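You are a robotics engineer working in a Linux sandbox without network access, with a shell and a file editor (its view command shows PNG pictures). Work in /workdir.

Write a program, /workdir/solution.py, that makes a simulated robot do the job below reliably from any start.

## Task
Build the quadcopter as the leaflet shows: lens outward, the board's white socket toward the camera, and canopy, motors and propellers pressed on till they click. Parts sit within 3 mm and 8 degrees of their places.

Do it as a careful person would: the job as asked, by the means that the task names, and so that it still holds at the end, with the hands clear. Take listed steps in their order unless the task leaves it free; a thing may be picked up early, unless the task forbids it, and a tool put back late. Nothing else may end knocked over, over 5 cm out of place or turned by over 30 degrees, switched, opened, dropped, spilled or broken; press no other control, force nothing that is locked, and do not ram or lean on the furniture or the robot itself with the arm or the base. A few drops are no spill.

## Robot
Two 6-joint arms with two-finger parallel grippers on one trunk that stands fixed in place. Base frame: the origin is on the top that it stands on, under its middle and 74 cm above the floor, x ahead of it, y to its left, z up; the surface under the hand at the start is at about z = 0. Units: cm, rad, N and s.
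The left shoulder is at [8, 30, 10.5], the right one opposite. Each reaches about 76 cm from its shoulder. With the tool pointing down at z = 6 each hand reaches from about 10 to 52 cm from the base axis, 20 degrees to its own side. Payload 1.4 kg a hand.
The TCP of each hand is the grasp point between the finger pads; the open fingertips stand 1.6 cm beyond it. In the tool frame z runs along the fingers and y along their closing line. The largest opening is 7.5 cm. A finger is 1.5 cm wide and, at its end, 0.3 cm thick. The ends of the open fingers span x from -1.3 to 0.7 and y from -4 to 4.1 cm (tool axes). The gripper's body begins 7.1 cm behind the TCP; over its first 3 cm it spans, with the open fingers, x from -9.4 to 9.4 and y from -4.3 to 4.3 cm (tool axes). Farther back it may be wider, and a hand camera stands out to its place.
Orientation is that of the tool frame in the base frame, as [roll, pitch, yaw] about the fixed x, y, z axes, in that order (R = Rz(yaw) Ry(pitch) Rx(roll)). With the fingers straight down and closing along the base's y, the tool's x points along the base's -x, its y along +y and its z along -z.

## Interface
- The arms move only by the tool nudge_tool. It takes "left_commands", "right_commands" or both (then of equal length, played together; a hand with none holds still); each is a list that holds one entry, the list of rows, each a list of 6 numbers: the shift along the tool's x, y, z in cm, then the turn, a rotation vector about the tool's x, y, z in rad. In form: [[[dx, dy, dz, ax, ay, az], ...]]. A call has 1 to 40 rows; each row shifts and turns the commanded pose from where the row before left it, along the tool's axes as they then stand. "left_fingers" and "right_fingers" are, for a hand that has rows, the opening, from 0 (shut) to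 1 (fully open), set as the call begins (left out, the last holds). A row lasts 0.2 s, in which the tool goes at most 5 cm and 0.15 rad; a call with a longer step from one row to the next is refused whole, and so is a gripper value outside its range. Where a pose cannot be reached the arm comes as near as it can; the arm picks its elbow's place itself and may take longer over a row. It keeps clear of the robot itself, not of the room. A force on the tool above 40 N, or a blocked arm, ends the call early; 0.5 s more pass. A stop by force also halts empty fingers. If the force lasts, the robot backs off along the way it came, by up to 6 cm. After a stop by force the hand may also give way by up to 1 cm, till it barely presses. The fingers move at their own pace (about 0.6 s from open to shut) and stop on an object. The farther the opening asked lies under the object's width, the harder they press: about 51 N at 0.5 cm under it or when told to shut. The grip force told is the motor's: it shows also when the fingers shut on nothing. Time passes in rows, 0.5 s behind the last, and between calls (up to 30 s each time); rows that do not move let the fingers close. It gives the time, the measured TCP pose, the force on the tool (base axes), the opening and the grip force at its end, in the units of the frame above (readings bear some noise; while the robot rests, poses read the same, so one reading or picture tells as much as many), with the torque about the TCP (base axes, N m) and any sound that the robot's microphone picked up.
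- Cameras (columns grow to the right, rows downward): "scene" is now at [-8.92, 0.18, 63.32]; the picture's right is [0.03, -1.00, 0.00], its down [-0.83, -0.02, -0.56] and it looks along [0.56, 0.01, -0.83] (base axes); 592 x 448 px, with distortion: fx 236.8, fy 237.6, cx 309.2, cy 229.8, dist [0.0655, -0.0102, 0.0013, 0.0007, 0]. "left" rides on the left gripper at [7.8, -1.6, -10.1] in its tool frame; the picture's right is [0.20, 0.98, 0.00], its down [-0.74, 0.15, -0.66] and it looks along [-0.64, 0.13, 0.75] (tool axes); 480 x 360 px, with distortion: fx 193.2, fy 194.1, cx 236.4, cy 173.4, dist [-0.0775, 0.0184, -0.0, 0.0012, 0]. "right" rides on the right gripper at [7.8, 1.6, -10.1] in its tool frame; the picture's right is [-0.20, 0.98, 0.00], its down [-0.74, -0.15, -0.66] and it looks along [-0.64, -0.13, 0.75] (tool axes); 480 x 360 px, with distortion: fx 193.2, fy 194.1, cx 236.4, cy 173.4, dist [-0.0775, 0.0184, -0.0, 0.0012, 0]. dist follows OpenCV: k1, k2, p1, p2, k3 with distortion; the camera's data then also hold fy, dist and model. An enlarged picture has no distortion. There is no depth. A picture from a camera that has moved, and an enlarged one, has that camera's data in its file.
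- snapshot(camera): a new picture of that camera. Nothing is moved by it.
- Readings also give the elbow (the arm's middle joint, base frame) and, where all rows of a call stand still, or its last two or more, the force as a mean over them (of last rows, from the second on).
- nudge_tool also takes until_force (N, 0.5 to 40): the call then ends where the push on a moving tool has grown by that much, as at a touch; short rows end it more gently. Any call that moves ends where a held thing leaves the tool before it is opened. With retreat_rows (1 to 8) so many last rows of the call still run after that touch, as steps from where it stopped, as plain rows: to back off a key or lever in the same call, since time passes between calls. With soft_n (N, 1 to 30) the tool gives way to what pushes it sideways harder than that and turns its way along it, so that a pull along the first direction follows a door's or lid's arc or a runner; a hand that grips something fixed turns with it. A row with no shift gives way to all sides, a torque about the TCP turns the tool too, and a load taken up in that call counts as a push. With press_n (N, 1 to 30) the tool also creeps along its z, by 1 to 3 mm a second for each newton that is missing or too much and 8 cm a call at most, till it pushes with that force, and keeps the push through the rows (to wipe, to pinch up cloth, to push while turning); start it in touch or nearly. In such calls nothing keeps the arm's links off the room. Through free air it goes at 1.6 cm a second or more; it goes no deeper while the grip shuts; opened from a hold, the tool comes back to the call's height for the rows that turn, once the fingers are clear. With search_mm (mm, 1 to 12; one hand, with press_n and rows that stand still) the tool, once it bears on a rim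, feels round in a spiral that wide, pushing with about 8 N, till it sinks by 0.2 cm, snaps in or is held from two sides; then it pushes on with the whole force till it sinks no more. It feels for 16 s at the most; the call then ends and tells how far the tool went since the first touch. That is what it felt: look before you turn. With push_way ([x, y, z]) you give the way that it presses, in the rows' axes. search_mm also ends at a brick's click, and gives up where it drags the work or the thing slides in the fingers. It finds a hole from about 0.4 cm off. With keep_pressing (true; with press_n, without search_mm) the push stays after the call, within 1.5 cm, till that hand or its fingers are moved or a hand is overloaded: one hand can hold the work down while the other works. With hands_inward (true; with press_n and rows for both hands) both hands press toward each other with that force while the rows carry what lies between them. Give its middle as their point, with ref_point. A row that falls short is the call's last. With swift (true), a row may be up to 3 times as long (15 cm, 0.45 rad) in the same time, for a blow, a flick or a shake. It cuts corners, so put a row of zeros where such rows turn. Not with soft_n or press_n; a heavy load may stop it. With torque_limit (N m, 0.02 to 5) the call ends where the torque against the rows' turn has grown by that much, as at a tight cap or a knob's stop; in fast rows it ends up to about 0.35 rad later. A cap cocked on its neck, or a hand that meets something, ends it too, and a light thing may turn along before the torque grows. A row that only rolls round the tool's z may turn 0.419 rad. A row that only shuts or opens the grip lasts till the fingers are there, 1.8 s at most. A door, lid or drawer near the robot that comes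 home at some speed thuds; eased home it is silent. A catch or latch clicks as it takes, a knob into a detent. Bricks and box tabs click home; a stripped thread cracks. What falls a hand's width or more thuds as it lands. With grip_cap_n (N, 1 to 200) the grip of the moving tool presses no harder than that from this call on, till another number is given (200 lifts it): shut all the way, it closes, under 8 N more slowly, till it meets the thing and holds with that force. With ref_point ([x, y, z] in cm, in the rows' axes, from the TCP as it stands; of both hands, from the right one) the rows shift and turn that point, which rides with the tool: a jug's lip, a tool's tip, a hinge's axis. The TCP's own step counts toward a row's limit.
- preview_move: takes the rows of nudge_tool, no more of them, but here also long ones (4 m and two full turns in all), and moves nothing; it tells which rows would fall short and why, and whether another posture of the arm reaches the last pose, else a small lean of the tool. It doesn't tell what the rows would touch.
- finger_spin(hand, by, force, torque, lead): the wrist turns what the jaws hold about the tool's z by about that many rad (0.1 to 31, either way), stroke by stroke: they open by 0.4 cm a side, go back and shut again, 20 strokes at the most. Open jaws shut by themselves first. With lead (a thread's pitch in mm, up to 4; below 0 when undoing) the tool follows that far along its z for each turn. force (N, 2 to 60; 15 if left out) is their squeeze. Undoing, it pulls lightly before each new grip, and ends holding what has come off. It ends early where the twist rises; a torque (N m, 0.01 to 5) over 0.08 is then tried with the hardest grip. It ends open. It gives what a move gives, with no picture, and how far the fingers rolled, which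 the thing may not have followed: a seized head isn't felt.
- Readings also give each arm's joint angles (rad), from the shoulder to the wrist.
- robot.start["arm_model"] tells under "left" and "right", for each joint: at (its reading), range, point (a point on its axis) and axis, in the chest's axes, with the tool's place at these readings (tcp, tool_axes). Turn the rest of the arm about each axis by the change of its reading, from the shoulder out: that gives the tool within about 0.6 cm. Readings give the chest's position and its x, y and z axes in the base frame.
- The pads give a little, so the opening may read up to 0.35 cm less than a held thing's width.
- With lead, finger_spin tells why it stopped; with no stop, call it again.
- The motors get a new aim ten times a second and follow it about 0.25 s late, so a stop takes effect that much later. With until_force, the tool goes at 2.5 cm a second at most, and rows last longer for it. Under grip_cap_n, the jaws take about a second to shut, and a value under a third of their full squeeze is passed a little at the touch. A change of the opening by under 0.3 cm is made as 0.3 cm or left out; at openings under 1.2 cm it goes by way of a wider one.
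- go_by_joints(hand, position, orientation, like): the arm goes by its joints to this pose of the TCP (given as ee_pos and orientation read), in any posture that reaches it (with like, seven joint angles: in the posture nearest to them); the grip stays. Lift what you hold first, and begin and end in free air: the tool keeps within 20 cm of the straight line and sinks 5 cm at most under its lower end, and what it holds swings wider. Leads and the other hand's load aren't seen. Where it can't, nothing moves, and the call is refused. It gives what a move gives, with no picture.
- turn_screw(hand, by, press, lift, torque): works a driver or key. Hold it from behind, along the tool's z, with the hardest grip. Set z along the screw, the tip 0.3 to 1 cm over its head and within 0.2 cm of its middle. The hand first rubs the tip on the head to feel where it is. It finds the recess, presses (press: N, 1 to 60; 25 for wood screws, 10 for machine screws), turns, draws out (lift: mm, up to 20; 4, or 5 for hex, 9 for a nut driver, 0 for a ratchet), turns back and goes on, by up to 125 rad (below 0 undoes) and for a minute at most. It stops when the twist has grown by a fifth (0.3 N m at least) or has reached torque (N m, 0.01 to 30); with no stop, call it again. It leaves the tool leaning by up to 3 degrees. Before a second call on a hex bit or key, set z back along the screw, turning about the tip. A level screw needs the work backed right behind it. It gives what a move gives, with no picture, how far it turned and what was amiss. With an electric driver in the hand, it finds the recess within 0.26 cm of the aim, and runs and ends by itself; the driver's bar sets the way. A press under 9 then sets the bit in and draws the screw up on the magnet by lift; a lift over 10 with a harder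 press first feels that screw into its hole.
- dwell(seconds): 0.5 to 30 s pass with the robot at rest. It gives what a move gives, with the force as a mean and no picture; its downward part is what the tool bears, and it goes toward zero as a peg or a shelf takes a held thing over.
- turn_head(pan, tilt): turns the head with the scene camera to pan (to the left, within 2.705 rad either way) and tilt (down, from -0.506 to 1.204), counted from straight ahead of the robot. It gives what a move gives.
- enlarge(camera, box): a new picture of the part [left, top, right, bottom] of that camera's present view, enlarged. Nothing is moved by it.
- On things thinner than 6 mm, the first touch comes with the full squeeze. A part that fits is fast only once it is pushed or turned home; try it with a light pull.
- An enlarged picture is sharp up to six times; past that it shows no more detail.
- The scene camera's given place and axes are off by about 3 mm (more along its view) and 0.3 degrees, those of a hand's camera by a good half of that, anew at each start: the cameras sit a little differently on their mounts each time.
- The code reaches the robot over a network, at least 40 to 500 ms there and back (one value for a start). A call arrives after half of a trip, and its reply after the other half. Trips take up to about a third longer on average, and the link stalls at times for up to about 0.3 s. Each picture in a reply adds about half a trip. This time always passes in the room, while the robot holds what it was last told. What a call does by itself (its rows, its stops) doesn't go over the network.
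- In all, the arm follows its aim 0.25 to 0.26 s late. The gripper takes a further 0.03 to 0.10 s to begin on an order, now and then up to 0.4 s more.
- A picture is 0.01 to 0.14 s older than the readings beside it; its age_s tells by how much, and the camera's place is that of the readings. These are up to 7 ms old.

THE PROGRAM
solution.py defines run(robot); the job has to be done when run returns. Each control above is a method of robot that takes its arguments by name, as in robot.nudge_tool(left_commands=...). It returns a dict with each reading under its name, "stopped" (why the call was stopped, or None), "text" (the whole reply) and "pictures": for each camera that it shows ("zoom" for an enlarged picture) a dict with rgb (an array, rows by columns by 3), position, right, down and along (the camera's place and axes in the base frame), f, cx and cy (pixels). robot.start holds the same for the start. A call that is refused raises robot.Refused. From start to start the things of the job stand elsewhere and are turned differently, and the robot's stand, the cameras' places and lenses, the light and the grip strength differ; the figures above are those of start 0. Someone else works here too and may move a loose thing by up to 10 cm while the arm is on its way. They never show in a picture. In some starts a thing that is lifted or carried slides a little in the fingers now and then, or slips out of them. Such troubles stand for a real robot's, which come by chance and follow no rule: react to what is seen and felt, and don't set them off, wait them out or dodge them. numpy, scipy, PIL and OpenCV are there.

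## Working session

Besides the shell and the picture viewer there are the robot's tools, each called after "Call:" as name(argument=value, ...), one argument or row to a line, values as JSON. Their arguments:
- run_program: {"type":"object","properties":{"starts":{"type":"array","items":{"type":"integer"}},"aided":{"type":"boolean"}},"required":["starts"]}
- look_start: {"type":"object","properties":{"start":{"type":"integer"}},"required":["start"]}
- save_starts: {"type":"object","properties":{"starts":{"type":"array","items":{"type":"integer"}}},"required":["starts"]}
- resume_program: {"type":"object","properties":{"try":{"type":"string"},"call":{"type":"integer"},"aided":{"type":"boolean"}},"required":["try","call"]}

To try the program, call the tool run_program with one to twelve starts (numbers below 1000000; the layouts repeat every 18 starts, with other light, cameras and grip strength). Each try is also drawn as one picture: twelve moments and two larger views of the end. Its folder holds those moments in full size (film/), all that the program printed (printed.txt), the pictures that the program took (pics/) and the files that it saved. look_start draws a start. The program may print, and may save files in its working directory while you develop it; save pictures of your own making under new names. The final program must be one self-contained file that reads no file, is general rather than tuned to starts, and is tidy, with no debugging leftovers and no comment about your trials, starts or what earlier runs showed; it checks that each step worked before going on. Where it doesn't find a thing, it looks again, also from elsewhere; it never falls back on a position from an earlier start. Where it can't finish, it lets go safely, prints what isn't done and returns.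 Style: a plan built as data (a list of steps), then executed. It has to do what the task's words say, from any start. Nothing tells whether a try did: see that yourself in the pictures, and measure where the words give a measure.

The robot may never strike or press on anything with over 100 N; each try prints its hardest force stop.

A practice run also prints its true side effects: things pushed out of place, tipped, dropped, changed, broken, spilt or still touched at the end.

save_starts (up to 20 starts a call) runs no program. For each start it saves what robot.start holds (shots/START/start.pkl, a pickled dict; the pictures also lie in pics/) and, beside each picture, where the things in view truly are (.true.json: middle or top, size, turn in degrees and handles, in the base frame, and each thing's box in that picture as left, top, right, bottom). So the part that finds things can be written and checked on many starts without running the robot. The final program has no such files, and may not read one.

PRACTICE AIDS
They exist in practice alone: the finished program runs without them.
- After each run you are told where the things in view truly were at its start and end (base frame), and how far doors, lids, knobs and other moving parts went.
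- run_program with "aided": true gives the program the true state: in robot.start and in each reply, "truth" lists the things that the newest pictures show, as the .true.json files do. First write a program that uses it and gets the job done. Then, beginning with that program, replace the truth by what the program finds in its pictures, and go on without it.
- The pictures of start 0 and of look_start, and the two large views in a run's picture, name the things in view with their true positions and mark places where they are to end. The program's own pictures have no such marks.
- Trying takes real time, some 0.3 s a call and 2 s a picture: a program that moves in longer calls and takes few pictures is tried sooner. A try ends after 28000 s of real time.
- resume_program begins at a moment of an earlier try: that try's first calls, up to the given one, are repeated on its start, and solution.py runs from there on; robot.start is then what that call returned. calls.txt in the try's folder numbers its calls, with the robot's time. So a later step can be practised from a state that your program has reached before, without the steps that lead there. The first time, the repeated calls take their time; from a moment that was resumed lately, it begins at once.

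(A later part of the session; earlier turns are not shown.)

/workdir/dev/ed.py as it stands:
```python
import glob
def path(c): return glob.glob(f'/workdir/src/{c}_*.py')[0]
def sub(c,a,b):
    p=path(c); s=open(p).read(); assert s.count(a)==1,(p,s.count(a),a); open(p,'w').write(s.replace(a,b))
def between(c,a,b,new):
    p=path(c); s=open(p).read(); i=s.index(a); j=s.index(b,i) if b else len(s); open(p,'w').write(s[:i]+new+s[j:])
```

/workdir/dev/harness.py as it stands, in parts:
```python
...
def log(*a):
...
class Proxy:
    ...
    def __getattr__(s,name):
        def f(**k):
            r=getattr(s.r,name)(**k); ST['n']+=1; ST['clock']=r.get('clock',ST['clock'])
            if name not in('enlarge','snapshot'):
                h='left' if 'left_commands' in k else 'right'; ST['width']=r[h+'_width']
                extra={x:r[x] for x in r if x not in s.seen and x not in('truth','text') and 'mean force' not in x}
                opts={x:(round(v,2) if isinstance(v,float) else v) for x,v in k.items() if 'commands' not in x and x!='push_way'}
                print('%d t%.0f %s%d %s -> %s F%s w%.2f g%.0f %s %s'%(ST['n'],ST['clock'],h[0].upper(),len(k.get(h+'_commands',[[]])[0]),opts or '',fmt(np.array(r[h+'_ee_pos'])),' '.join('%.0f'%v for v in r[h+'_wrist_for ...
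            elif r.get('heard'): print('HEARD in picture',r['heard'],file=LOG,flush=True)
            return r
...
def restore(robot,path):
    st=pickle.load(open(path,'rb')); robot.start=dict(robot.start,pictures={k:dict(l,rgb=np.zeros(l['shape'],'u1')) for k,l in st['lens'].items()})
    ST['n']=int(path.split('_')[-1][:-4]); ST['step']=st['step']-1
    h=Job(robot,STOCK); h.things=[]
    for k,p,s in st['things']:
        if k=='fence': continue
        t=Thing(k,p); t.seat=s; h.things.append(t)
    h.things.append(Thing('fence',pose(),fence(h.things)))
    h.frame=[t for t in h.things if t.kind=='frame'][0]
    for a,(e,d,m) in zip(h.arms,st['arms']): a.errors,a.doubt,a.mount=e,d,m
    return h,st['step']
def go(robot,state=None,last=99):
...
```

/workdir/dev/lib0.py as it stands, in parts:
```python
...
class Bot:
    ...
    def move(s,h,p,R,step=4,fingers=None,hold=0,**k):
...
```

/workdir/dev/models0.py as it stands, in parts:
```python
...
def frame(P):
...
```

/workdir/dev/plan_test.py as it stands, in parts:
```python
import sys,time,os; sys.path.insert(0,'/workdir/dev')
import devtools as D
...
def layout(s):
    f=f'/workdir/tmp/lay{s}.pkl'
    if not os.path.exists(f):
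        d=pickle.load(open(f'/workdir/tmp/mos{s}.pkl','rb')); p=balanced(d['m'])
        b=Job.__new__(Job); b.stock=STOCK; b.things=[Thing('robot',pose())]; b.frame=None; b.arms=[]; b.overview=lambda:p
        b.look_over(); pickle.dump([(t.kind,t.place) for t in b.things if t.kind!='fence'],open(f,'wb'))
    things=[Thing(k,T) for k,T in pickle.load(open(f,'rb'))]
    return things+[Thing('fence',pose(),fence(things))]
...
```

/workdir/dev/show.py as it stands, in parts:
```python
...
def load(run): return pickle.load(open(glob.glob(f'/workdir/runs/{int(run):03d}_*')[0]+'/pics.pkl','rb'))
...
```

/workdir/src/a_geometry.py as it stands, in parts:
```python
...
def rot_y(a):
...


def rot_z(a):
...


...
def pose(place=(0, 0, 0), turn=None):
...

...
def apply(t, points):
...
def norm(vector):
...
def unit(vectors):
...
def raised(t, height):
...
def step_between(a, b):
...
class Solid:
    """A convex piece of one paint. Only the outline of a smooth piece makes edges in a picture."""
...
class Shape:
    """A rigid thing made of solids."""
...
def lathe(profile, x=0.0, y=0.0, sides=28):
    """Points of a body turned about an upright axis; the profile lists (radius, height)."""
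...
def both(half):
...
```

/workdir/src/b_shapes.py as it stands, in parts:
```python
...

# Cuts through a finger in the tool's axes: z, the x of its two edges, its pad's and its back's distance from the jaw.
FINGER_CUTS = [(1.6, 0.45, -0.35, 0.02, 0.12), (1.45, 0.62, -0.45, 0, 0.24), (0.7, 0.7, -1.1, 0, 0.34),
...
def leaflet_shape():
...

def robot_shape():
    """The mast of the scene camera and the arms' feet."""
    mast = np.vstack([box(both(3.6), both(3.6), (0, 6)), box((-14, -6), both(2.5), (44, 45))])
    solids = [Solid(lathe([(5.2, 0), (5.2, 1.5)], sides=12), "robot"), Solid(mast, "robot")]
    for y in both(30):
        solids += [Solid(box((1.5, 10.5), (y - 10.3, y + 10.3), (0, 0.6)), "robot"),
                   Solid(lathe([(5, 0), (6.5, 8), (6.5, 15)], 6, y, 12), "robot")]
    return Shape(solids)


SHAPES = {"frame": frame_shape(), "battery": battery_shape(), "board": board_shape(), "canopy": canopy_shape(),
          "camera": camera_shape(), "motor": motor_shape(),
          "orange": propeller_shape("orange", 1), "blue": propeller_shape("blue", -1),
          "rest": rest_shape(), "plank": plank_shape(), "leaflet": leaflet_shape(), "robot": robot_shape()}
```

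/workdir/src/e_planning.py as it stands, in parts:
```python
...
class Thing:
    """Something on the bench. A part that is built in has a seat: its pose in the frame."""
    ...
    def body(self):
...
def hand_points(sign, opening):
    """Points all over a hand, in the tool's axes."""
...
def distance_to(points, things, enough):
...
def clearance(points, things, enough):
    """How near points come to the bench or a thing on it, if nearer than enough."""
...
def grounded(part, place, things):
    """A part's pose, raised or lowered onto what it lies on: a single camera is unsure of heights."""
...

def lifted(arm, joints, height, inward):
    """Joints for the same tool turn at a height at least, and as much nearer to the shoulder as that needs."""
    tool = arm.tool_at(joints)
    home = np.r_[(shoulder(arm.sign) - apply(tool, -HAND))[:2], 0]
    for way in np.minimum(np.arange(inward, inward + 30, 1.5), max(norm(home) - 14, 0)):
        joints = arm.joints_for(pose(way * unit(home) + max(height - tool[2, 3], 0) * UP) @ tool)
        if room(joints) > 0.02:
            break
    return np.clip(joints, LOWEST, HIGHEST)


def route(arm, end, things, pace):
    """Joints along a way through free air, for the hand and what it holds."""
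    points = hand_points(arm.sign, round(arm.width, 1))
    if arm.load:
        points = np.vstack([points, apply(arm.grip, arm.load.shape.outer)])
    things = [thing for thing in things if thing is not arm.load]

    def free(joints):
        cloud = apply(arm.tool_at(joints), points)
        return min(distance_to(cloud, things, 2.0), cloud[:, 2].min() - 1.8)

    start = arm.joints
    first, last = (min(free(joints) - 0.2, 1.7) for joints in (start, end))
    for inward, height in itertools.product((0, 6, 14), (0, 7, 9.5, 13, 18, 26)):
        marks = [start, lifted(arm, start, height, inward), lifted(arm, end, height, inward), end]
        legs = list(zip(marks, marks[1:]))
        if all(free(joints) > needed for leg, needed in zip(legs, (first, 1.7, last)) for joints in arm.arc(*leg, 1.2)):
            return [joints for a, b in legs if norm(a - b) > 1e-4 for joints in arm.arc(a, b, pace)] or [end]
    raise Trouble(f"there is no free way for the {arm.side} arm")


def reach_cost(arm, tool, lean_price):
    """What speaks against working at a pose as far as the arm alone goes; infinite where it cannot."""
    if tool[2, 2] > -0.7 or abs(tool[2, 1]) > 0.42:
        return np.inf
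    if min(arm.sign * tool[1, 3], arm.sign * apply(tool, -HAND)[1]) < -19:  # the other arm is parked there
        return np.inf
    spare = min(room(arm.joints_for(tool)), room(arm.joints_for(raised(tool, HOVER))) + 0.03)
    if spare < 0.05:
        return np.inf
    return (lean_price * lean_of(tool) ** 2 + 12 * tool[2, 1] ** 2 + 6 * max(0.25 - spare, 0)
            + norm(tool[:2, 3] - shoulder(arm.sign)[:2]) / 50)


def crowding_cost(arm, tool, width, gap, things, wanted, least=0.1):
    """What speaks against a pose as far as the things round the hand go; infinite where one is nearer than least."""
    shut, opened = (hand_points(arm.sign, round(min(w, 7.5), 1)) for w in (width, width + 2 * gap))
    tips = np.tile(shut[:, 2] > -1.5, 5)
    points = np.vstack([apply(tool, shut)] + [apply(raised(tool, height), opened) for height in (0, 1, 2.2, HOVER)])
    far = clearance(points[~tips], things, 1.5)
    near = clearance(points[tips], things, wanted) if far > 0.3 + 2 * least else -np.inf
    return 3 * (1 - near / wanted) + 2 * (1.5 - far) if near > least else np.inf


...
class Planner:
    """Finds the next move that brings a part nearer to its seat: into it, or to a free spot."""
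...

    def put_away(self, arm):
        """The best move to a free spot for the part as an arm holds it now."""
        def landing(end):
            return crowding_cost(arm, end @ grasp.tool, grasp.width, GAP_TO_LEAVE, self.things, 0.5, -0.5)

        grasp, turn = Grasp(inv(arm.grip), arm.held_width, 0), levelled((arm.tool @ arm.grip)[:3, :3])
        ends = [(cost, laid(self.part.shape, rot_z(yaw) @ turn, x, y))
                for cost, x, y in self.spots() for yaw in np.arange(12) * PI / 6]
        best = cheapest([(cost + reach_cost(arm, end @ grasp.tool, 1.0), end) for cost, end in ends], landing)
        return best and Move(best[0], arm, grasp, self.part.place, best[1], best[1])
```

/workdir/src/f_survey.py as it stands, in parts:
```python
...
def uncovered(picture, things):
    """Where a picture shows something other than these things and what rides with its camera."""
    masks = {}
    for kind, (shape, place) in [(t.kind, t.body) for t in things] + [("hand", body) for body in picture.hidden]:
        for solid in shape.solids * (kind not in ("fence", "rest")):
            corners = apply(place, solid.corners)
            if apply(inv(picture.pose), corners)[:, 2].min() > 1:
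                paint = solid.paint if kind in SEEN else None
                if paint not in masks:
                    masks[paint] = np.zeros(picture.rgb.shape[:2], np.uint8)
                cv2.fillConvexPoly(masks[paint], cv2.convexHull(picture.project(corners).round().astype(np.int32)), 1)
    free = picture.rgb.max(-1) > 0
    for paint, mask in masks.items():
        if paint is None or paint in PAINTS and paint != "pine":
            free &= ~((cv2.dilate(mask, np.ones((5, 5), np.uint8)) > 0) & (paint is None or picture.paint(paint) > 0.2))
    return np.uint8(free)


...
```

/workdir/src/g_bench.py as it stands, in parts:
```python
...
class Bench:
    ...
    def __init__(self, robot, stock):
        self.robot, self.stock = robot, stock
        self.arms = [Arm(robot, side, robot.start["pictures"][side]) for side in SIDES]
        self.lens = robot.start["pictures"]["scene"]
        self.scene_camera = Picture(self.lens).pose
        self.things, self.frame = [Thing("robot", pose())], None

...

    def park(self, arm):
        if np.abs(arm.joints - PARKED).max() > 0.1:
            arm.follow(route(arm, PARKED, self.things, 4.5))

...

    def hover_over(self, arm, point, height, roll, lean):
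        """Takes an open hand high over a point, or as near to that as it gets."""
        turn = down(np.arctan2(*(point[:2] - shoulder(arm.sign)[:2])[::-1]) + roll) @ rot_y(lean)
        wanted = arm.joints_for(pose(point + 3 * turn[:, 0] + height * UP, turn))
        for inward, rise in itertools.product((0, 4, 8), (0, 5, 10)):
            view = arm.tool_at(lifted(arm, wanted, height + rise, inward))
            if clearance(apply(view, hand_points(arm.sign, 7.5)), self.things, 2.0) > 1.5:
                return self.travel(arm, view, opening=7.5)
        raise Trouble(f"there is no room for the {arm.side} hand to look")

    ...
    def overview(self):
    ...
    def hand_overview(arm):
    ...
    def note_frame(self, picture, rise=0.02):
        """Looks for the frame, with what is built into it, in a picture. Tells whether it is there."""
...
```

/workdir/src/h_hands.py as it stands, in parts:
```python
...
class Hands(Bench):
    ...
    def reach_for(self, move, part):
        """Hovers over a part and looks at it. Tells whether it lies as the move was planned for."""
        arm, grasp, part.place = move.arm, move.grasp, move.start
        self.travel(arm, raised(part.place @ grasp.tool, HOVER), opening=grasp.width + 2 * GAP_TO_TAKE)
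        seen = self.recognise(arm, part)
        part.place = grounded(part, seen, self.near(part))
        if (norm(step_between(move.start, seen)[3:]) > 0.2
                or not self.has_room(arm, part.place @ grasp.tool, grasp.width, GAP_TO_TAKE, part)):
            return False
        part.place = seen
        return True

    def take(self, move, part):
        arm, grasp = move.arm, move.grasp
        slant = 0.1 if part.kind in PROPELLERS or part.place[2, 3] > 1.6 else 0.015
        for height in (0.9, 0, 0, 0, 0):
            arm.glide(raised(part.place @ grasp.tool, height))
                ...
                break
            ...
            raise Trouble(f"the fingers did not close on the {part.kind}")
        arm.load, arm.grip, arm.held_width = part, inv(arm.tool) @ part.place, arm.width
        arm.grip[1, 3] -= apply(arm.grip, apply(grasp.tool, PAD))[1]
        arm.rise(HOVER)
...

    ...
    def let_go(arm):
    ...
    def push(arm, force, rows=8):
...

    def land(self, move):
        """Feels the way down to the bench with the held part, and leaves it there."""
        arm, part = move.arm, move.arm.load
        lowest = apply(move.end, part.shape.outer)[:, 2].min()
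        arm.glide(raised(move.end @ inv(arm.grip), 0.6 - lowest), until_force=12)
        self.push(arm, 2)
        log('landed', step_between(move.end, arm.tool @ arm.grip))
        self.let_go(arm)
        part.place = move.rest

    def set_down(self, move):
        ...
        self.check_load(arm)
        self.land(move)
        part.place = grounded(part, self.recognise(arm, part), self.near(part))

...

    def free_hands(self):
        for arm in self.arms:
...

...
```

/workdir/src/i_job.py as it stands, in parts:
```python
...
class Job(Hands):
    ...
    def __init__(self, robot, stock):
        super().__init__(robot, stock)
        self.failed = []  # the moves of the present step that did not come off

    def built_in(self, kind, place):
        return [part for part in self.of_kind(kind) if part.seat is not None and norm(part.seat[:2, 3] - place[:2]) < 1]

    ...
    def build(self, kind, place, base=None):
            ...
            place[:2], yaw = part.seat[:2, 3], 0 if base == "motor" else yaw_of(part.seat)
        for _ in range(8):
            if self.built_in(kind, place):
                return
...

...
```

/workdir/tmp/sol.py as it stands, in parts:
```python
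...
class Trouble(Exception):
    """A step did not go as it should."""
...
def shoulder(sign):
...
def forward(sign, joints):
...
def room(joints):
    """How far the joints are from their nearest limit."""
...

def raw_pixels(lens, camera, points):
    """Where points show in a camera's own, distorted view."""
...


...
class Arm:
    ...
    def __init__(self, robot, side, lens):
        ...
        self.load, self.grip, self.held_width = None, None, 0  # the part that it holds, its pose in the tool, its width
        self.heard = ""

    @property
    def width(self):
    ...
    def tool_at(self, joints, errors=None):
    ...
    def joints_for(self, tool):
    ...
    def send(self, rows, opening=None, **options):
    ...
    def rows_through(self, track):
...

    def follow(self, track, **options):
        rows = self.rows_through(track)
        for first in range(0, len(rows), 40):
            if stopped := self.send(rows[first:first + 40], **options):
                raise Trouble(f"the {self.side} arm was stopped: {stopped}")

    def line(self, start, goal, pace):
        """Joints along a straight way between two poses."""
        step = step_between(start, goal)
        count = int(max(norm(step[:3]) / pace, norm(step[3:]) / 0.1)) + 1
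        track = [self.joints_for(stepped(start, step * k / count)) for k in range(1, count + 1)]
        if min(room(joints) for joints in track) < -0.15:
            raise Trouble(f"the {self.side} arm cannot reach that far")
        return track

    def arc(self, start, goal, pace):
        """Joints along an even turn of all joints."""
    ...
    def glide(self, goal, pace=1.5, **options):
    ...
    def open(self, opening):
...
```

```bash
cd /workdir; grep -a -n -h "out of reach" -r runs/024_start*/log.txt runs/023_start*/log.txt | sed 's/hand out of reach, approached as far as the arm can//' | cut -c1-230; grep -a -B14 -A3 "^128 t" runs/024_start45/log.txt | cut -c1-200; python3 - <<'EOF'
import pickle
s=pickle.load(open('/workdir/shots/0/start.pkl','rb'))
for j in s['arm_model']['left']['joints'] if 'joints' in s['arm_model']['left'] else [s['arm_model']['left']]: print(j)
print({k:v for k,v in s.items() if 'allow' in k})
EOF
```

```text
433:231 t295 L3 {'until_force': 12} -> [21.57 17.80 4.75] F0 -1 1 w1.65 g31  {'left ': "row 3 (row 3: the arm would meet the robot's body; short by 0.9 cm and 0.0 rad)"}
434:232 t296 L8 {'press_n': 2} -> [21.60 17.82 4.67] F1 -0 -0 w1.65 g31  {'left ': "row 1 (row 1: the arm would meet the robot's body; short by 0.0 cm and 0.0 rad)"}
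696:409 t501 R30  -> [9.22 -12.97 13.34] F1 -0 0 w1.82 g32  {'right ': 'row 5 (row 5: joint 4 at its end (1 is at the shoulder); short by 1.2 cm and 0.017 rad)'}
697:410 t506 R27 {'until_force': 12} -> [12.02 -14.05 7.08] F-1 -1 -1 w1.82 g31  {'right ': "row 17 (row 17: the arm would meet the robot's body; short by 0.4 cm and 0.105 rad)"}
698:411 t507 R8 {'press_n': 2} -> [12.06 -14.12 6.87] F1 0 1 w1.82 g31  {'right ': "row 4 (row 4: the arm would meet the robot's body; short by 0.0 cm and 0.0 rad)"}
415:209 t274 L3 {'until_force': 12} -> [21.42 -11.90 3.97] F0 0 1 w1.67 g30  {'left ': 'row 3 (row 3: the arm would meet the other arm; short by 0.5 cm and 0.0 rad)'}
416:210 t275 L8 {'press_n': 2} -> [21.47 -11.91 3.37] F0 0 1 w1.67 g31  {'left ': "row 3 (row 3: the arm would meet the robot's body; short by 0.0 cm and 0.0 rad)"}
271:128 t186 L10  -> [12.15 -0.17 6.22] F-1 1 -1 w1.80 g34  {'left ': 'row 5 (row 5: joint 6 at its end (1 is at the shoulder); short by 0.5 cm and 0.087 rad)'}
836:459 t686 R1  -> [-1.20 -19.60 3.35] F1 -0 1 w3.09 g0  {'right ': "row 1 (row 1: the arm would meet the robot's body; short by 0.6 cm and 0.0 rad)"}
839:461 t688 R1  -> [-1.20 -19.60 3.34] F-1 -1 0 w3.09 g0  {'right ': "row 1 (row 1: the arm would meet the robot's body; short by 0.6 cm and 0.0 rad)"}
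842:463 t689 R1  -> [-1.20 -19.61 3.34] F1 -0 0 w3.09 g0  {'right ': "row 1 (row 1: the arm would meet the robot's body; short by 0.7 cm and 0.0 rad)"}
845:465 t691 R1  -> [-1.20 -19.61 3.34] F0 1 0 w3.09 g0  {'right ': "row 1 (row 1: the arm would meet the robot's body; short by 0.7 cm and 0.0 rad)"}
870:481 t712 R2  -> [-1.40 -19.40 4.91] F0 1 1 w3.09 g0  {'right ': "row 2 (row 2: the arm would meet the robot's body; short by 1.2 cm and 0.0 rad)", 'stops so far': '1, the hardest at 40 N'}
873:483 t714 R2  -> [-1.40 -19.40 4.91] F1 2 0 w3.09 g0  {'right ': "row 1 (row 1: the arm would meet the robot's body; short by 1.1 cm and 0.0 rad)", 'stops so far': '1, the hardest at 40 N'}
876:485 t716 R2  -> [-1.40 -19.41 4.90] F1 0 2 w3.09 g0  {'right ': "row 1 (row 1: the arm would meet the robot's body; short by 1.1 cm and 0.0 rad)", 'stops so far': '1, the hardest at 40 N'}
879:487 t717 R2  -> [-1.40 -19.41 4.90] F0 1 1 w3.09 g0  {'right ': "row 1 (row 1: the arm would meet the robot's body; short by 1.1 cm and 0.0 rad)", 'stops so far': '1, the hardest at 40 N'}
882:489 t719 R2  -> [-1.41 -19.41 4.89] F-0 1 2 w3.09 g0  {'right ': "row 1 (row 1: the arm would meet the robot's body; short by 1.0 cm and 0.0 rad)", 'stops so far': '1, the hardest at 40 N'}
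902:503 t741 L23 {'left_fingers': 0.41} -> [0.92 -18.61 12.48] F1 4 -1 w3.06 g0  {'left ': 'row 22 (row 22: the arm would meet the other arm; short by 4.1 cm and 0.122 rad)', 'stops so far': '1, the hardest at 40 N'}
907:505 t743 L7  -> [0.92 -18.63 12.50] F0 2 -1 w3.06 g0  {'left ': 'row 1 (row 1: the arm would meet the other arm; short by 1.3 cm and 0.017 rad)', 'stops so far': '1, the hardest at 40 N'}
910:507 t744 L7  -> [0.92 -18.63 12.51] F0 2 -1 w3.06 g0  {'left ': 'row 1 (row 1: the arm would meet the other arm; short by 1.5 cm and 0.017 rad)', 'stops so far': '1, the hardest at 40 N'}
913:509 t746 L7  -> [0.92 -18.63 12.50] F0 1 -1 w3.06 g0  {'left ': 'row 1 (row 1: the arm would meet the other arm; short by 1.4 cm and 0.017 rad)', 'stops so far': '1, the hardest at 40 N'}
916:511 t747 L7  -> [0.92 -18.64 12.50] F-1 1 -0 w3.06 g0  {'left ': 'row 1 (row 1: the arm would meet the other arm; short by 1.5 cm and 0.017 rad)', 'stops so far': '1, the hardest at 40 N'}
919:513 t749 L7  -> [0.92 -18.64 12.50] F1 1 0 w3.06 g0  {'left ': 'row 1 (row 1: the arm would meet the other arm; short by 1.4 cm and 0.017 rad)', 'stops so far': '1, the hardest at 40 N'}
942:527 t770 R2  -> [-1.50 -19.44 3.87] F1 -0 1 w3.09 g0  {'right ': "row 2 (row 2: the arm would meet the robot's body; short by 0.4 cm and 0.0 rad)", 'stops so far': '1, the hardest at 40 N'}
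945:529 t772 R1  -> [-1.50 -19.45 3.87] F-0 1 1 w3.09 g0  {'right ': "row 1 (row 1: the arm would meet the robot's body; short by 1.2 cm and 0.017 rad)", 'stops so far': '1, the hardest at 40 N'}
948:531 t773 R1  -> [-1.50 -19.46 3.86] F-1 1 1 w3.09 g0  {'right ': "row 1 (row 1: the arm would meet the robot's body; short by 1.2 cm and 0.017 rad)", 'stops so far': '1, the hardest at 40 N'}
951:533 t775 R1  -> [-1.50 -19.46 3.86] F0 0 1 w3.09 g0  {'right ': "row 1 (row 1: the arm would meet the robot's body; short by 1.3 cm and 0.017 rad)", 'stops so far': '1, the hardest at 40 N'}
954:535 t776 R1  -> [-1.50 -19.46 3.86] F0 0 1 w3.09 g0  {'right ': "row 1 (row 1: the arm would meet the robot's body; short by 1.3 cm and 0.017 rad)", 'stops so far': '1, the hardest at 40 N'}
979:551 t798 R2  -> [-0.92 -19.24 5.84] F-0 0 2 w3.09 g0  {'right ': "row 1 (row 1: the arm would meet the robot's body; short by 0.7 cm and 0.0 rad)", 'stops so far': '1, the hardest at 40 N'}
982:553 t800 R3  -> [-0.92 -19.24 5.83] F-0 1 3 w3.09 g0  {'right ': "row 1 (row 1: the arm would meet the robot's body; short by 1.1 cm and 0.0 rad)", 'stops so far': '1, the hardest at 40 N'}
985:555 t801 R3  -> [-0.92 -19.24 5.83] F-0 0 3 w3.09 g0  {'right ': "row 1 (row 1: the arm would meet the robot's body; short by 1.1 cm and 0.0 rad)", 'stops so far': '1, the hardest at 40 N'}
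988:557 t803 R3  -> [-0.92 -19.24 5.83] F0 2 3 w3.09 g0  {'right ': "row 1 (row 1: the arm would meet the robot's body; short by 1.0 cm and 0.0 rad)", 'stops so far': '1, the hardest at 40 N'}
991:559 t804 R3  -> [-0.92 -19.24 5.82] F1 1 3 w3.09 g0  {'right ': "row 1 (row 1: the arm would meet the robot's body; short by 1.1 cm and 0.0 rad)", 'stops so far': '1, the hardest at 40 N'}
1011:573 t827 L22 {'left_fingers': 0.41} -> [-2.19 -21.13 10.55] F0 -0 1 w3.09 g0  {'left ': 'row 22 (row 22: the arm would meet the other arm; short by 3.2 cm and 0.0 rad)', 'stops so far': '1, the hardest at 40 N'}
1016:575 t829 L5  -> [-2.19 -21.13 10.53] F1 -0 0 w3.09 g0  {'left ': 'row 1 (row 1: the arm would meet the other arm; short by 1.2 cm and 0.0 rad)', 'stops so far': '1, the hardest at 40 N'}
1019:577 t830 L5  -> [-2.19 -21.12 10.52] F1 1 0 w3.09 g0  {'left ': 'row 1 (row 1: the arm would meet the other arm; short by 1.4 cm and 0.0 rad)', 'stops so far': '1, the hardest at 40 N'}
1022:579 t832 L5  -> [-2.19 -21.12 10.51] F-0 -0 -0 w3.09 g0  {'left ': 'row 1 (row 1: the arm would meet the other arm; short by 1.3 cm and 0.0 rad)', 'stops so far': '1, the hardest at 40 N'}
1025:581 t833 L5  -> [-2.19 -21.12 10.51] F-0 0 0 w3.09 g0  {'left ': 'row 1 (row 1: the arm would meet the other arm; short by 1.4 cm and 0.0 rad)', 'stops so far': '1, the hardest at 40 N'}
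1028:583 t834 L5  -> [-2.19 -21.12 10.50] F0 1 0 w3.09 g0  {'left ': 'row 1 (row 1: the arm would meet the other arm; short by 1.4 cm and 0.0 rad)', 'stops so far': '1, the hardest at 40 N'}
1046:595 t855 L23 {'left_fingers': 0.41} -> [0.97 -18.23 12.13] F0 -2 1 w3.09 g0  {'left ': 'row 22 (row 22: the arm would meet the other arm; short by 3.9 cm and 0.105 rad)', 'stops so far': '1, the hardest at 40 N'}
1051:597 t857 L7  -> [0.97 -18.22 12.11] F0 -0 1 w3.09 g0  {'left ': 'row 1 (row 1: the arm would meet the other arm; short by 1.3 cm and 0.017 rad)', 'stops so far': '1, the hardest at 40 N'}
1054:599 t859 L7  -> [0.97 -18.22 12.10] F-0 -0 0 w3.09 g0  {'left ': 'row 1 (row 1: the arm would meet the other arm; short by 1.5 cm and 0.017 rad)', 'stops so far': '1, the hardest at 40 N'}
1057:601 t860 L7  -> [0.97 -18.22 12.10] F-0 0 0 w3.09 g0  {'left ': 'row 1 (row 1: the arm would meet the other arm; short by 1.5 cm and 0.017 rad)', 'stops so far': '1, the hardest at 40 N'}
1060:603 t862 L7  -> [0.97 -18.22 12.10] F-1 -1 1 w3.09 g0  {'left ': 'row 1 (row 1: the arm would meet the other arm; short by 1.4 cm and 0.017 rad)', 'stops so far': '1, the hardest at 40 N'}
1063:605 t863 L7  -> [0.97 -18.22 12.10] F-0 -1 0 w3.09 g0  {'left ': 'row 1 (row 1: the arm would meet the other arm; short by 1.5 cm and 0.017 rad)', 'stops so far': '1, the hardest at 40 N'}
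1089:621 t889 R1  -> [-1.10 -19.69 3.03] F1 1 2 w3.09 g0  {'right ': "row 1 (row 1: the arm would meet the robot's body; short by 0.3 cm and 0.0 rad)", 'stops so far': '1, the hardest at 40 N'}
1092:623 t890 R1  -> [-1.09 -19.70 3.02] F-1 0 2 w3.09 g0  {'right ': "row 1 (row 1: the arm would meet the robot's body; short by 0.6 cm and 0.017 rad)", 'stops so far': '1, the hardest at 40 N'}
1095:625 t892 R1  -> [-1.09 -19.70 3.02] F-0 1 2 w3.09 g0  {'right ': "row 1 (row 1: the arm would meet the robot's body; short by 0.6 cm and 0.017 rad)", 'stops so far': '1, the hardest at 40 N'}
1098:627 t893 R1  -> [-1.09 -19.70 3.02] F0 0 0 w3.09 g0  {'right ': "row 1 (row 1: the arm would meet the robot's body; short by 0.5 cm and 0.017 rad)", 'stops so far': '1, the hardest at 40 N'}
205:96 t111 R2  -> [10.66 -14.47 4.73] F0 -1 -1 w6.60 g0  {'right ': "row 2 (row 2: the arm would meet the robot's body; short by 0.5 cm and 0.0 rad)"}
208:98 t112 R1  -> [10.66 -14.47 4.71] F0 -0 0 w6.60 g0  {'right ': "row 1 (row 1: the arm would meet the robot's body; short by 1.5 cm and 0.017 rad)"}
211:100 t113 R1  -> [10.66 -14.48 4.71] F0 0 1 w6.60 g0  {'right ': "row 1 (row 1: the arm would meet the robot's body; short by 1.4 cm and 0.017 rad)"}
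214:102 t114 R1  -> [10.66 -14.48 4.71] F1 1 0 w6.60 g0  {'right ': "row 1 (row 1: the arm would meet the robot's body; short by 1.4 cm and 0.017 rad)"}
217:104 t115 R1  -> [10.66 -14.48 4.71] F1 -1 -0 w6.60 g0  {'right ': "row 1 (row 1: the arm would meet the robot's body; short by 1.3 cm and 0.017 rad)"}
271:126 t142 L1  -> [13.58 -15.14 3.78] F1 -0 6 w6.54 g0  {'left ': "row 1 (row 1: the arm would meet the robot's body; short by 0.7 cm and 0.0 rad)"}
274:128 t143 L1  -> [13.58 -15.14 3.78] F1 -1 6 w6.55 g0  {'left ': "row 1 (row 1: the arm would meet the robot's body; short by 1.0 cm and 0.017 rad)"}
277:130 t144 L1  -> [13.59 -15.13 3.78] F0 0 6 w6.55 g0  {'left ': "row 1 (row 1: the arm would meet the robot's body; short by 1.0 cm and 0.017 rad)"}
280:132 t145 L1  -> [13.59 -15.13 3.77] F1 0 5 w6.55 g0  {'left ': "row 1 (row 1: the arm would meet the robot's body; short by 1.0 cm and 0.017 rad)"}
607:307 t354 L34 {'left_fingers': 0.45} -> [19.48 16.36 18.40] F1 0 0 w3.36 g0  {'left ': 'row 4 (row 4: joint 4 at its end (1 is at the shoulder); short by 0.4 cm and 0.0 rad)'}
643:333 t377 L26  -> [18.83 29.79 15.12] F1 -0 1 w1.67 g32  {'left ': 'row 5 (row 5: joint 4 at its end (1 is at the shoulder); short by 0.7 cm and 0.017 rad)'}
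646:335 t380 L22 {'until_force': 12} -> [18.37 26.33 10.88] F1 1 1 w1.67 g32  {'left ': "row 9 (row 9: the arm would meet the robot's body; short by 0.6 cm and 0.087 rad)"}
647:336 t381 L8 {'press_n': 2} -> [18.37 26.33 10.88] F0 -0 0 w1.67 g32  {'left ': "row 1 (row 1: the arm would meet the robot's body; short by 0.0 cm and 0.0 rad)"}
712:381 t437 R3 {'until_force': 12} -> [13.16 16.27 7.78] F0 -3 1 w1.66 g32 stopped in row 3 (right hand): the force on the tool changed by as much as was asked (hand on the robot's body); the commanded pose now lies on the row's 
418:203 t219 L3  -> [16.42 17.46 4.13] F-0 1 0 w3.42 g0  {'left ': "row 3 (row 3: the arm would meet the robot's body; short by 0.8 cm and 0.0 rad)"}
421:205 t220 L2  -> [16.32 17.44 4.08] F-0 0 0 w3.42 g0  {'left ': "row 1 (row 1: the arm would meet the robot's body; short by 0.6 cm and 0.0 rad)"}
424:207 t221 L2  -> [16.30 17.44 4.06] F-0 0 0 w3.42 g0  {'left ': "row 1 (row 1: the arm would meet the robot's body; short by 0.9 cm and 0.0 rad)"}
427:209 t222 L2  -> [16.30 17.45 4.06] F1 0 0 w3.42 g0  {'left ': "row 1 (row 1: the arm would meet the robot's body; short by 0.8 cm and 0.0 rad)"}
430:211 t223 L2  -> [16.30 17.45 4.05] F0 0 0 w3.42 g0  {'left ': "row 1 (row 1: the arm would meet the robot's body; short by 0.8 cm and 0.0 rad)"}
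461:231 t243 L3  -> [16.35 17.36 4.21] F-0 -0 -0 w3.40 g0  {'left ': "row 3 (row 3: the arm would meet the robot's body; short by 0.6 cm and 0.0 rad)"}
464:233 t244 L2  -> [16.35 17.37 4.21] F-1 -1 1 w3.40 g0  {'left ': "row 1 (row 1: the arm would meet the robot's body; short by 0.8 cm and 0.0 rad)"}
467:235 t245 L2  -> [16.35 17.37 4.20] F-1 -1 -0 w3.40 g0  {'left ': "row 1 (row 1: the arm would meet the robot's body; short by 0.9 cm and 0.0 rad)"}
470:237 t246 L2  -> [16.35 17.37 4.20] F-1 -0 1 w3.40 g0  {'left ': "row 1 (row 1: the arm would meet the robot's body; short by 0.9 cm and 0.0 rad)"}
473:239 t247 L2  -> [16.35 17.37 4.19] F-0 -0 1 w3.40 g0  {'left ': "row 1 (row 1: the arm would meet the robot's body; short by 0.8 cm and 0.0 rad)"}
746:433 t550 R7  -> [10.88 4.10 9.93] F-0 -0 -1 w1.40 g32  {'right ': 'row 2 (row 2: joint 4 at its end (1 is at the shoulder); short by 0.7 cm and 0.07 rad)'}
769:446 t565 R3  -> [11.02 4.16 7.83] F-0 0 -1 w2.20 g0  {'right ': 'row 2 (row 2: joint 4 at its end (1 is at the shoulder); short by 0.7 cm and 0.0 rad)'}
122 t180 L25  -> [11.52 0.15 9.27] F0 0 1 w1.80 g34  
  #64 load camera m0.59 n254 [-0.01 -0.00 -0.02] [-0.24 1.34 -0.06]
slide 0.02
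  #65 find frame m0.84 n138 [-0.08 -0.49 -0.19] [0.07 0.07 -0.03]
room 0.25 3.07
125 t183 L8  -> [11.28 -0.51 6.65] F0 0 -0 w1.80 g34  
  #66 refit frame m0.87 n95 [0.04 0.12 0.10] [-0.14 0.15 -0.09]
  #67 load camera m0.31 n60 [-0.03 0.00 -0.04] [-0.12 0.78 0.04]
slide 0.02
  #68 load camera m0.31 n148 [-0.05 -0.00 -0.04] [-0.48 1.36 0.14]
slide 0.02
  #69 search camera m0.38 n105 [0.32 0.03 0.10] [0.90 -22.09 0.53]
slide 0.35
miss [0.14 0.11 1.77] [21.43 2.14 0.23] F [0.50 0.30 -0.30]
128 t186 L10  -> [12.15 -0.17 6.22] F-1 1 -1 w1.80 g34  {'left hand out of reach, approached as far as the arm can': 'row 5 (row 5: joint 6 at its end (1 is at the shoulder); short by 0.5 cm and 0.087
  #70 refit frame m0.72 n125 [-0.04 0.18 -0.06] [-0.30 0.05 0.23]
  #71 load camera m0.15 n23 [0.00 -0.01 0.00] [-0.43 -0.11 -0.13]
slide 0.01
{'at': [0.00419, 0.43389, 0.0, 1.26589, 1.43693, 1.56608, 0.00785], 'range': [[-2.58309, 3.01942], [-1.53589, 2.05949], [0.0, 0.0], [0.03491, 3.05433], [-1.53589, 1.53589], [0.03491, 3.10669], [-2.05949, 2.05949]], 'point': [[6.0, 30.0, -4.09], [8.0, 29.99, 0.0], [8.0, 29.99, 0.0], [19.1, 29.94, 23.96], [44.17, 29.84, 26.76], [48.15, 29.82, 19.38], [44.22, 29.82, 15.83]], 'axis': [[0.0, 0.0, -1.0], [0.0042, 1.0, 0.0], [0.0, 0.0, 0.0], [0.0042, 1.0, 0.0], [0.0042, 1.0, 0.0], [1.0, -0.0042, 0.005], [-0.005, 0.0047, 1.0]], 'slides': [False, False, False, False, False, False, False], 'tcp': [39.89, 29.75, 2.71], 'tool_axes': [[-1.0, -0.0036, -0.005], [-0.0036, 1.0, -0.0048], [0.005, -0.0047, -1.0]]}
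{}
```

```bash
cd /workdir; cat > tmp/e1.py <<'EOF'
import sys; sys.path.insert(0,'/workdir/dev')
from ed import *
sub('b','''# Cuts through a finger''','''# Cuts through a finger''')
between('b','def robot_shape():','SHAPES = ','''def robot_shape(mast_foot, mast_top, plate, shoulder_radius):
    """The mast of the scene camera and the arms' feet."""
    solids = [Solid(lathe([(5.1, 0), (5.1, plate[2])], sides=12), "robot"),
              Solid(np.vstack([box(*mast_foot), box(mast_top, both(2.6), (44, 45))]), "robot")]
    for y in both(30):
        solids += [Solid(box(both(plate[0]), both(plate[1]), (0, plate[2])) + (6, y, 0), "robot"),
                   Solid(lathe([(4.8, 0), (shoulder_radius, 8), (shoulder_radius, 15)], 6, y, 12), "robot")]
    return Shape(solids)


KEEP_OUT = robot_shape(((-3, 5), both(2.6), (0, 1)), (-14.5, -9), (3.7, 11.3, 6.2), 4.8)  # where no hand is let go to
''')
sub('b','''"robot": robot_shape()}''','''
          "robot": robot_shape((both(3.6), both(3.6), (0, 6)), (-14, -6), (4.5, 10.3, 0.8), 6.5)}''')
sub('b','''leaflet_shape(), 
''','''leaflet_shape(),
''')
sub('g','[Thing("robot", pose())]','[Thing("robot", pose(), KEEP_OUT)]')
sub('f','''[(t.kind, t.body) for t in things] + [("hand", body) for body in picture.hidden]:
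        for solid in shape.solids * (kind not in ("fence", "rest")):''','''bodies + [("hand", body) for body in picture.hidden]:
        for solid in shape.solids:''')
sub('f','''    masks = {}
''','''    masks, bodies = {}, [(t.kind, (SHAPES[t.kind], t.place)) for t in things if t.kind not in ("fence", "rest")]
''')
# arms
sub('d','''        self.heard = ""

''','''        self.source = None  # where the tool stood when it took the part
        self.heard, self.declined = "", []  # sounds, and poses that the robot will not go to

''')
between('d','    def follow(self','    def line(self','''    def follow(self, track, **options):
        rows = self.rows_through(track)
        for first in range(0, len(rows), 40):
            if stopped := self.send(rows[first:first + 40], **options):
                raise Trouble(f"the {self.side} arm was stopped: {stopped}")
            miss = step_between(self.tool, self.tool_at(track[first:first + 40][-1]))
            if any("out of reach" in key for key in self.reply) and norm(miss * (1, 1, 1, 10, 10, 10)) > 1:
                self.declined.append(self.tool_at(track[-1]))
                raise Trouble(f"the {self.side} arm fell short")

    def would_follow(self, track):
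        """Asks the robot whether it would go all along a track."""
        rows = self.rows_through(track[::-(len(track) // 40 + 1)][::-1])
        return "fall short" not in self.robot.preview_move(**{self.side + "_commands": [rows]})["text"]

''')
sub('d','''def raw_pixels(''','''def own_gap(sign, joints, points):
    """How far points that ride with the tool keep from the same arm's shoulder and upper arm."""
    turn = rot_z(-sign * joints[0])
    upper_arm = pose(shoulder(sign) + 2 * turn[:, 0], turn @ rot_y(joints[1]))
    local = apply(inv(upper_arm) @ forward(sign, joints), points)
    local[:, 2] -= np.clip(local[:, 2], 0, UPPER_ARM[2])
    return float(np.linalg.norm(local, axis=1).min()) - 4.6


def raw_pixels(''')
between('e','def lifted(arm','def reach_cost','''def lifted(arm, joints, height, inward):
    """Joints for the same tool turn at a height at least, and as much nearer to the shoulder as that needs."""
    tool, wanted = arm.tool_at(joints), min(room(joints) - 0.01, 0.08)
    home = np.r_[(shoulder(arm.sign) - apply(tool, -HAND))[:2], 0]
    ways = np.minimum(np.r_[np.arange(inward, inward + 30, 1.5), -2, -4, -6, -9], max(norm(home) - 14, 0))
    options = [arm.joints_for(pose(way * unit(home) + max(height - tool[2, 3], 0) * UP) @ tool) for way in ways]
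    best = max(options, key=lambda option: min(room(option), wanted))
    return np.clip(best, LOWEST + wanted, HIGHEST - wanted)


def routes(arm, end, things, pace):
    """Tracks of joints through free air, for the hand and what it holds, the lowest first."""
    points = hand_points(arm.sign, round(arm.width, 1))
    if arm.load:
        points = np.vstack([points, apply(arm.grip, arm.load.shape.outer)])
    things = [thing for thing in things if thing is not arm.load]

    def free(joints):
        cloud = apply(arm.tool_at(joints), points)
        return min(distance_to(cloud, things, 2.0), cloud[:, 2].min() - 1.8, own_gap(arm.sign, joints, points) + 1)

    start, tried = arm.joints, set()
    first, last = free(start) - 0.2, free(end) - 0.2
    for margin, inward, height in itertools.product((1.7, 0.7), (0, 6, 14, -6), (0, 7, 9.5, 13, 18, 26)):
        marks = [start, lifted(arm, start, height, inward), lifted(arm, end, height, inward), end]
        legs, key = list(zip(marks, marks[1:])), (margin, *np.round(marks, 2).ravel())
        if key not in tried and all(free(joints) > min(needed, margin) for leg, needed in zip(legs, (first, margin, last))
                                    for joints in arm.arc(*leg, 1.2)):
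            yield [joints for a, b in legs if norm(a - b) > 1e-4 for joints in arm.arc(a, b, pace)] or [end]
        tried.add(key)


''')
sub('e','''    spare = min(room(arm.joints_for(tool))''','''    if any(norm((tool - other)[:3, 3]) < 5 and norm((tool - other)[:3, :3]) < 0.4 for other in arm.declined):
        return np.inf
    spare = min(room(arm.joints_for(tool))''')
sub('e','''    far = clearance(points[~tips], things, 1.5)
''','''    far = min(own_gap(arm.sign, arm.joints_for(raised(tool, height)), opened) for height in (0, HOVER))
    far = clearance(points[~tips], things, min(far, 1.5))
''')
between('g','    def park(self','    def hover_over','''    def go(self, arm, end, pace, **options):
        """Goes to some joints by a way through free air, if possible by one that the robot agrees to beforehand."""
        tracks = []
        for track in itertools.islice(routes(arm, end, self.things, pace), 5):
            tracks.append(track)
            if arm.would_follow(track):
                return arm.follow(track, **options)
        if not tracks:
            raise Trouble(f"there is no free way for the {arm.side} arm")
        return arm.follow(tracks[-1], **options)

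    def park(self, arm):
        if np.abs(arm.joints - PARKED).max() > 0.1:
            self.go(arm, PARKED, 4.5)

    def make_way_for(self, arm):
        self.park(self.arms[arm is self.arms[0]])

    def can_reach(self, arm, tool):
        """Tells whether the robot would come down to a pose. It keeps a margin of its own to its body."""
        self.make_way_for(arm)
        above = raised(tool, HOVER)
        descent = arm.line(above, raised(tool, -0.3), 1.5)
        tracks = itertools.islice(routes(arm, arm.joints_for(above), self.things, 4.5), 3)
        if any(arm.would_follow(track + descent) for track in tracks):
            return True
        arm.declined.append(tool)
        return False

    def travel(self, arm, tool, **options):
        self.make_way_for(arm)
        self.go(arm, arm.joints_for(tool), 3.0 if arm.load else 4.5, **options)
        if arm.load:
            arm.load.place = arm.tool @ arm.grip

''')
sub('h','''        self.travel(arm, raised(part.place @ grasp.tool, HOVER), opening''','''        if not all(self.can_reach(arm, place @ grasp.tool) for place in (move.start, move.end)):
            return False
        self.travel(arm, raised(part.place @ grasp.tool, HOVER), opening''')
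sub('h','''        arm.load, arm.grip, arm.held_width = part, inv(arm.tool) @ part.place, arm.width
''','''        arm.load, arm.grip, arm.held_width, arm.source = part, inv(arm.tool) @ part.place, arm.width, arm.tool
''')
between('h','    def put_away(self','    def free_hands','''    def put_away(self, arm):
        """Lays the held part on a free spot, or else back. As the frame may have been moved, it is looked for first."""
        part = arm.load
        hanging = arm.tool[2, 3] - apply(arm.tool @ arm.grip, part.shape.outer)[:, 2].min()
        arm.follow(arm.arc(arm.joints, lifted(arm, arm.joints, hanging + 7.5, 0), 1.0))
        part.place = arm.tool @ arm.grip
        if not self.note_frame(self.hand_overview(arm), 0.3):
            self.note_frame(self.overview())
        planner = Planner([], part, self.frame.place, self.things)
        moves = itertools.takewhile(bool, (planner.put_away(arm) for _ in range(6)))
        end = next((move.end for move in moves if self.can_reach(arm, move.end @ inv(arm.grip))), arm.source @ arm.grip)
        self.travel(arm, raised(end @ inv(arm.grip), HOVER))
        self.land(arm, end, end)

''')
sub('h','''    def land(self, move):
        """Feels the way down to the bench with the held part, and leaves it there."""
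        arm, part = move.arm, move.arm.load
        lowest = apply(move.end, part.shape.outer)[:, 2].min()
        arm.glide(raised(move.end @ inv(arm.grip), 0.6 - lowest), until_force=12)
        self.push(arm, 2)
        log('landed', step_between(move.end, arm.tool @ arm.grip))
        self.let_go(arm)
        part.place = move.rest
''','''    def land(self, arm, end, rest):
        """Feels the way down with the held part, and leaves it there."""
        part = arm.load
        arm.glide(raised(grounded(part, end, self.things) @ inv(arm.grip), 0.6), until_force=12)
        self.push(arm, 2)
        log('landed', step_between(end, arm.tool @ arm.grip))
        self.let_go(arm)
        part.place = rest
''')
sub('h','''        self.land(move)
''','''        self.land(arm, move.end, move.rest)
''')
sub('i','''        for _ in range(8):
            if self.built_in''','''        for _ in range(12):
            if self.built_in''')
sub('i','''        self.failed = []
        for attempt''','''        self.failed = []
        for arm in self.arms:
            arm.declined = []
        for attempt''')
EOF
python3 tmp/e1.py; sed -i "s/things=\[Thing(k,T) for k,T in pickle.load(open(f,'rb'))\]/things=[Thing(k,T,KEEP_OUT if k=='robot' else None) for k,T in pickle.load(open(f,'rb'))]/" dev/plan_test.py; sed -i "s/t=Thing(k,p); t.seat=s/t=Thing(k,p,KEEP_OUT if k=='robot' else None); t.seat=s/; s/if name not in('enlarge','snapshot'):/if name=='preview_move':\n                if 'fall short' in r['text']: print('preview',r['text'][:170],file=LOG,flush=True)\n            elif name not in('enlarge','snapshot'):/" dev/harness.py; grep -n "preview" -A2 dev/harness.py | cut -c1-150; grep -c preview runs/025_start9/calls.txt; head -5 runs/025_start9/calls.txt | cut -c1-200; time python3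 dev/plan_test.py
```

```text
36:            if name=='preview_move':
37:                if 'fall short' in r['text']: print('preview',r['text'][:170],file=LOG,flush=True)
38-            elif name not in('enlarge','snapshot'):
39-                h='left' if 'left_commands' in k else 'right'; ST['width']=r[h+'_width']
1800
1 2.3 s nudge_tool
2 4.4 s nudge_tool
3 6.1 s nudge_tool
4 6.3 s preview_move
5 6.5 s preview_move
0 (31,11) 30s bat L0/0[5]; boa L0/0[2]; can L6/6[2]; cam L18/18[3]; mot L~0/0[5] L~42/37[5] L0/0[1]; mot R~36/37[8] L0/0[1]; mot L~0/0[7] L~42/37[7] L0/0[2]; mot L~0/0[7] L~42/37[6] L0/0[1]; ora L1/0[3]; blu L0/0[3]; ora NONE(45,3); blu R~1/0[8] L0/0[3]
1 (22,7) 14s bat L6/6[1]; boa L0/0[2]; can L18/18[2]; cam L0/0[1]; mot L~42/37[6] L0/0[1]; mot L~24/43[7] L0/0[1]; mot L~42/37[7] L0/0[1]; mot L~0/0[7] L~42/37[5] L0/0[1]; ora L1/0[3]; blu R1/0[2]; ora R1/0[3]; blu R18/18[5]
2 (17,-3) 18s bat L6/6[1]; boa L0/0[2]; can R0/0[1]; cam L0/0[1]; mot R~0/0[7] L~42/37[6] R0/0[1]; mot R~30/43[7] L0/0[1]; mot L~42/37[6] L0/0[1]; mot L~30/43[7] L0/0[1]; ora R1/0[2]; blu R0/0[4]; ora R6/6[3]; blu R4/0[2]
3 (21,16) 18s bat L6/6[1]; boa L0/0[2]; can L0/0[1]; cam L~0/0[3] L0/0[1]; mot L~0/0[7] L~42/37[6] L0/0[1]; mot L~24/43[7] L0/0[1]; mot L~24/43[7] L0/0[1]; mot L~42/37[6] L0/0[1]; ora L6/6[4]; blu L18/18[5]; ora L0/0[2]; blu R6/6[5]
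4 (18,-9) 8s bat L6/6[2]; boa L0/0[3]; can R0/0[1]; cam R0/0[1]; mot R~36/37[7] R0/0[1]; mot L~42/37[6] L0/0[1]; mot R~24/43[11] L0/0[1]; mot L~42/37[7] R6/6[1]; ora R1/0[2]; blu R1/0[3]; ora NONE(23,-47); blu R~6/6[10] R0/0[4]
5 (28,1) 16s bat L6/6[2]; boa L0/0[3]; can L18/18[3]; cam L6/6[2]; mot R~6/6[7] R~42/37[6] R0/0[1]; mot L~42/37[6] L0/0[1]; mot L~24/43[8] L0/0[1]; mot L~42/37[7] L0/0[1]; ora R7/6[4]; blu L1/0[3]; ora R2/0[3]; blu R1/0[2]
6 (27,-3) 14s bat L6/6[1]; boa L0/0[3]; can R0/0[1]; cam L12/12[2]; mot L~24/43[10] L0/0[1]; mot L~24/43[7] L0/0[1]; mot L~24/43[8] R0/0[2]; mot L~30/30[10] R~42/37[6] L0/0[1]; ora L1/0[3]; blu R1/0[3]; ora R1/0[2]; blu R18/18[6]
7 (15,-0) 17s bat L6/6[2]; boa L0/0[2]; can R6/6[2]; cam L18/18[3]; mot R~18/18[9] L~42/37[5] L0/0[1]; mot R~36/37[7] R0/0[1]; mot L~42/37[7] L0/0[2]; mot L~30/43[7] L0/0[1]; ora L1/0[2]; blu R2/0[2]; ora R1/0[2]; blu R1/0[3]
8 (40,-3) 14s bat L12/12[3]; boa L18/18[4]; can R12/12[2]; cam L6/6[2]; mot L~36/37[7] L0/0[1]; mot L~24/43[10] R0/0[1]; mot L~36/37[11] L30/30[5]; mot L~0/0[6] L~42/37[6] L12/12[2]; ora L1/0[3]; blu R1/0[3]; ora R18/18[7]; blu R18/18[6]
9 (18,2) 7s bat L6/6[1]; boa L0/0[2]; can R0/0[1]; cam L18/18[5]; mot R~30/37[9] L0/0[1]; mot R~30/37[8] R0/0[1]; mot R~36/37[7] R0/0[1]; mot L~24/43[11] L0/0[1]; ora NONE(13,-22); blu NONE(-0,-20); ora R0/0[3]; blu R6/6[3]
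10 (15,-3) 18s bat L6/6[1]; boa L0/0[3]; can R0/0[1]; cam R12/12[2]; mot L~30/43[8] R0/0[1]; mot R~24/43[11] R0/0[1]; mot R~6/6[8] L~42/37[6] L0/0[1]; mot R~36/37[8] R0/0[1]; ora R1/0[2]; blu R2/0[3]; ora R17/18[7]; blu R1/0[4]
11 (17,3) 7s bat L6/6[1]; boa L0/0[2]; can R0/0[1]; cam R12/12[3]; mot R~24/43[12] L0/0[1]; mot L~30/37[9] L0/0[1]; mot L~30/43[6] L0/0[1]; mot L~30/43[6] L0/0[1]; ora R1/0[2]; blu R6/6[4]; ora L1/0[3]; blu R0/0[2]
12 (25,-3) 7s bat L6/6[2]; boa L0/0[3]; can R12/12[2]; cam L6/6[1]; mot R~30/37[8] R0/0[2]; mot L~42/37[6] L0/0[1]; mot L~24/43[8] L0/0[1]; mot L~42/37[6] L0/0[1]; ora R1/0[3]; blu L12/12[5]; ora R2/0[3]; blu R1/0[2]
13 (33,15) 30s bat L6/6[1]; boa L0/0[2]; can L24/24[3]; cam L24/24[4]; mot L~0/0[8] L~42/37[5] L0/0[1]; mot L~0/0[6] L~42/37[5] L0/0[1]; mot L~18/18[9] R~42/37[8] L0/0[1]; mot L~42/37[6] L0/0[1]; ora L1/0[2]; blu L7/0[3]; ora L12/12[5]; blu R~6/6[9] L0/0[3]
14 (36,-7) 6s bat R6/6[1]; boa L18/18[4]; can R6/6[2]; cam R18/18[5]; mot R~42/37[7] L0/0[1]; mot R~36/37[6] R0/0[1]; mot R~42/37[8] R0/0[2]; mot L~42/37[7] R12/12[2]; ora R3/0[3]; blu R20/18[6]; ora R5/6[4]; blu R11/12[4]
15 (39,8) 13s bat L6/6[2]; boa L0/0[3]; can R24/24[4]; cam R30/30[7]; mot L~42/37[7] L12/12[2]; mot L~6/6[8] L~42/37[6] L6/6[1]; mot R~42/37[8] L0/0[1]; mot NONE(15,30); ora L5/6[4]; blu L5/0[3]; ora R~13/12[8] L0/0[3]; blu L1/0[3]
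16 (18,5) 27s bat L6/6[2]; boa L0/0[2]; can R6/6[2]; cam L12/12[2]; mot L~0/0[6] L~30/43[5] L0/0[1]; mot L~30/43[5] L0/0[1]; mot R~0/0[6] R~42/37[6] R0/0[1]; mot L~30/37[8] L0/0[1]; ora R5/6[5]; blu R1/0[2]; ora R1/0[2]; blu R1/0[3]
17 (31,9) 15s bat L6/6[1]; boa L0/0[2]; can R12/12[2]; cam L~0/0[4] L12/12[2]; mot L~0/0[6] L~42/37[5] L0/0[1]; mot R~42/37[6] L0/0[1]; mot L~24/43[11] L0/0[2]; mot L~42/37[6] L0/0[1]; ora L18/0[3]; blu L0/0[3]; ora L1/0[5]; blu R31/30[8]
real	2m21.822s
user	4m38.950s
sys	0m0.069s
```

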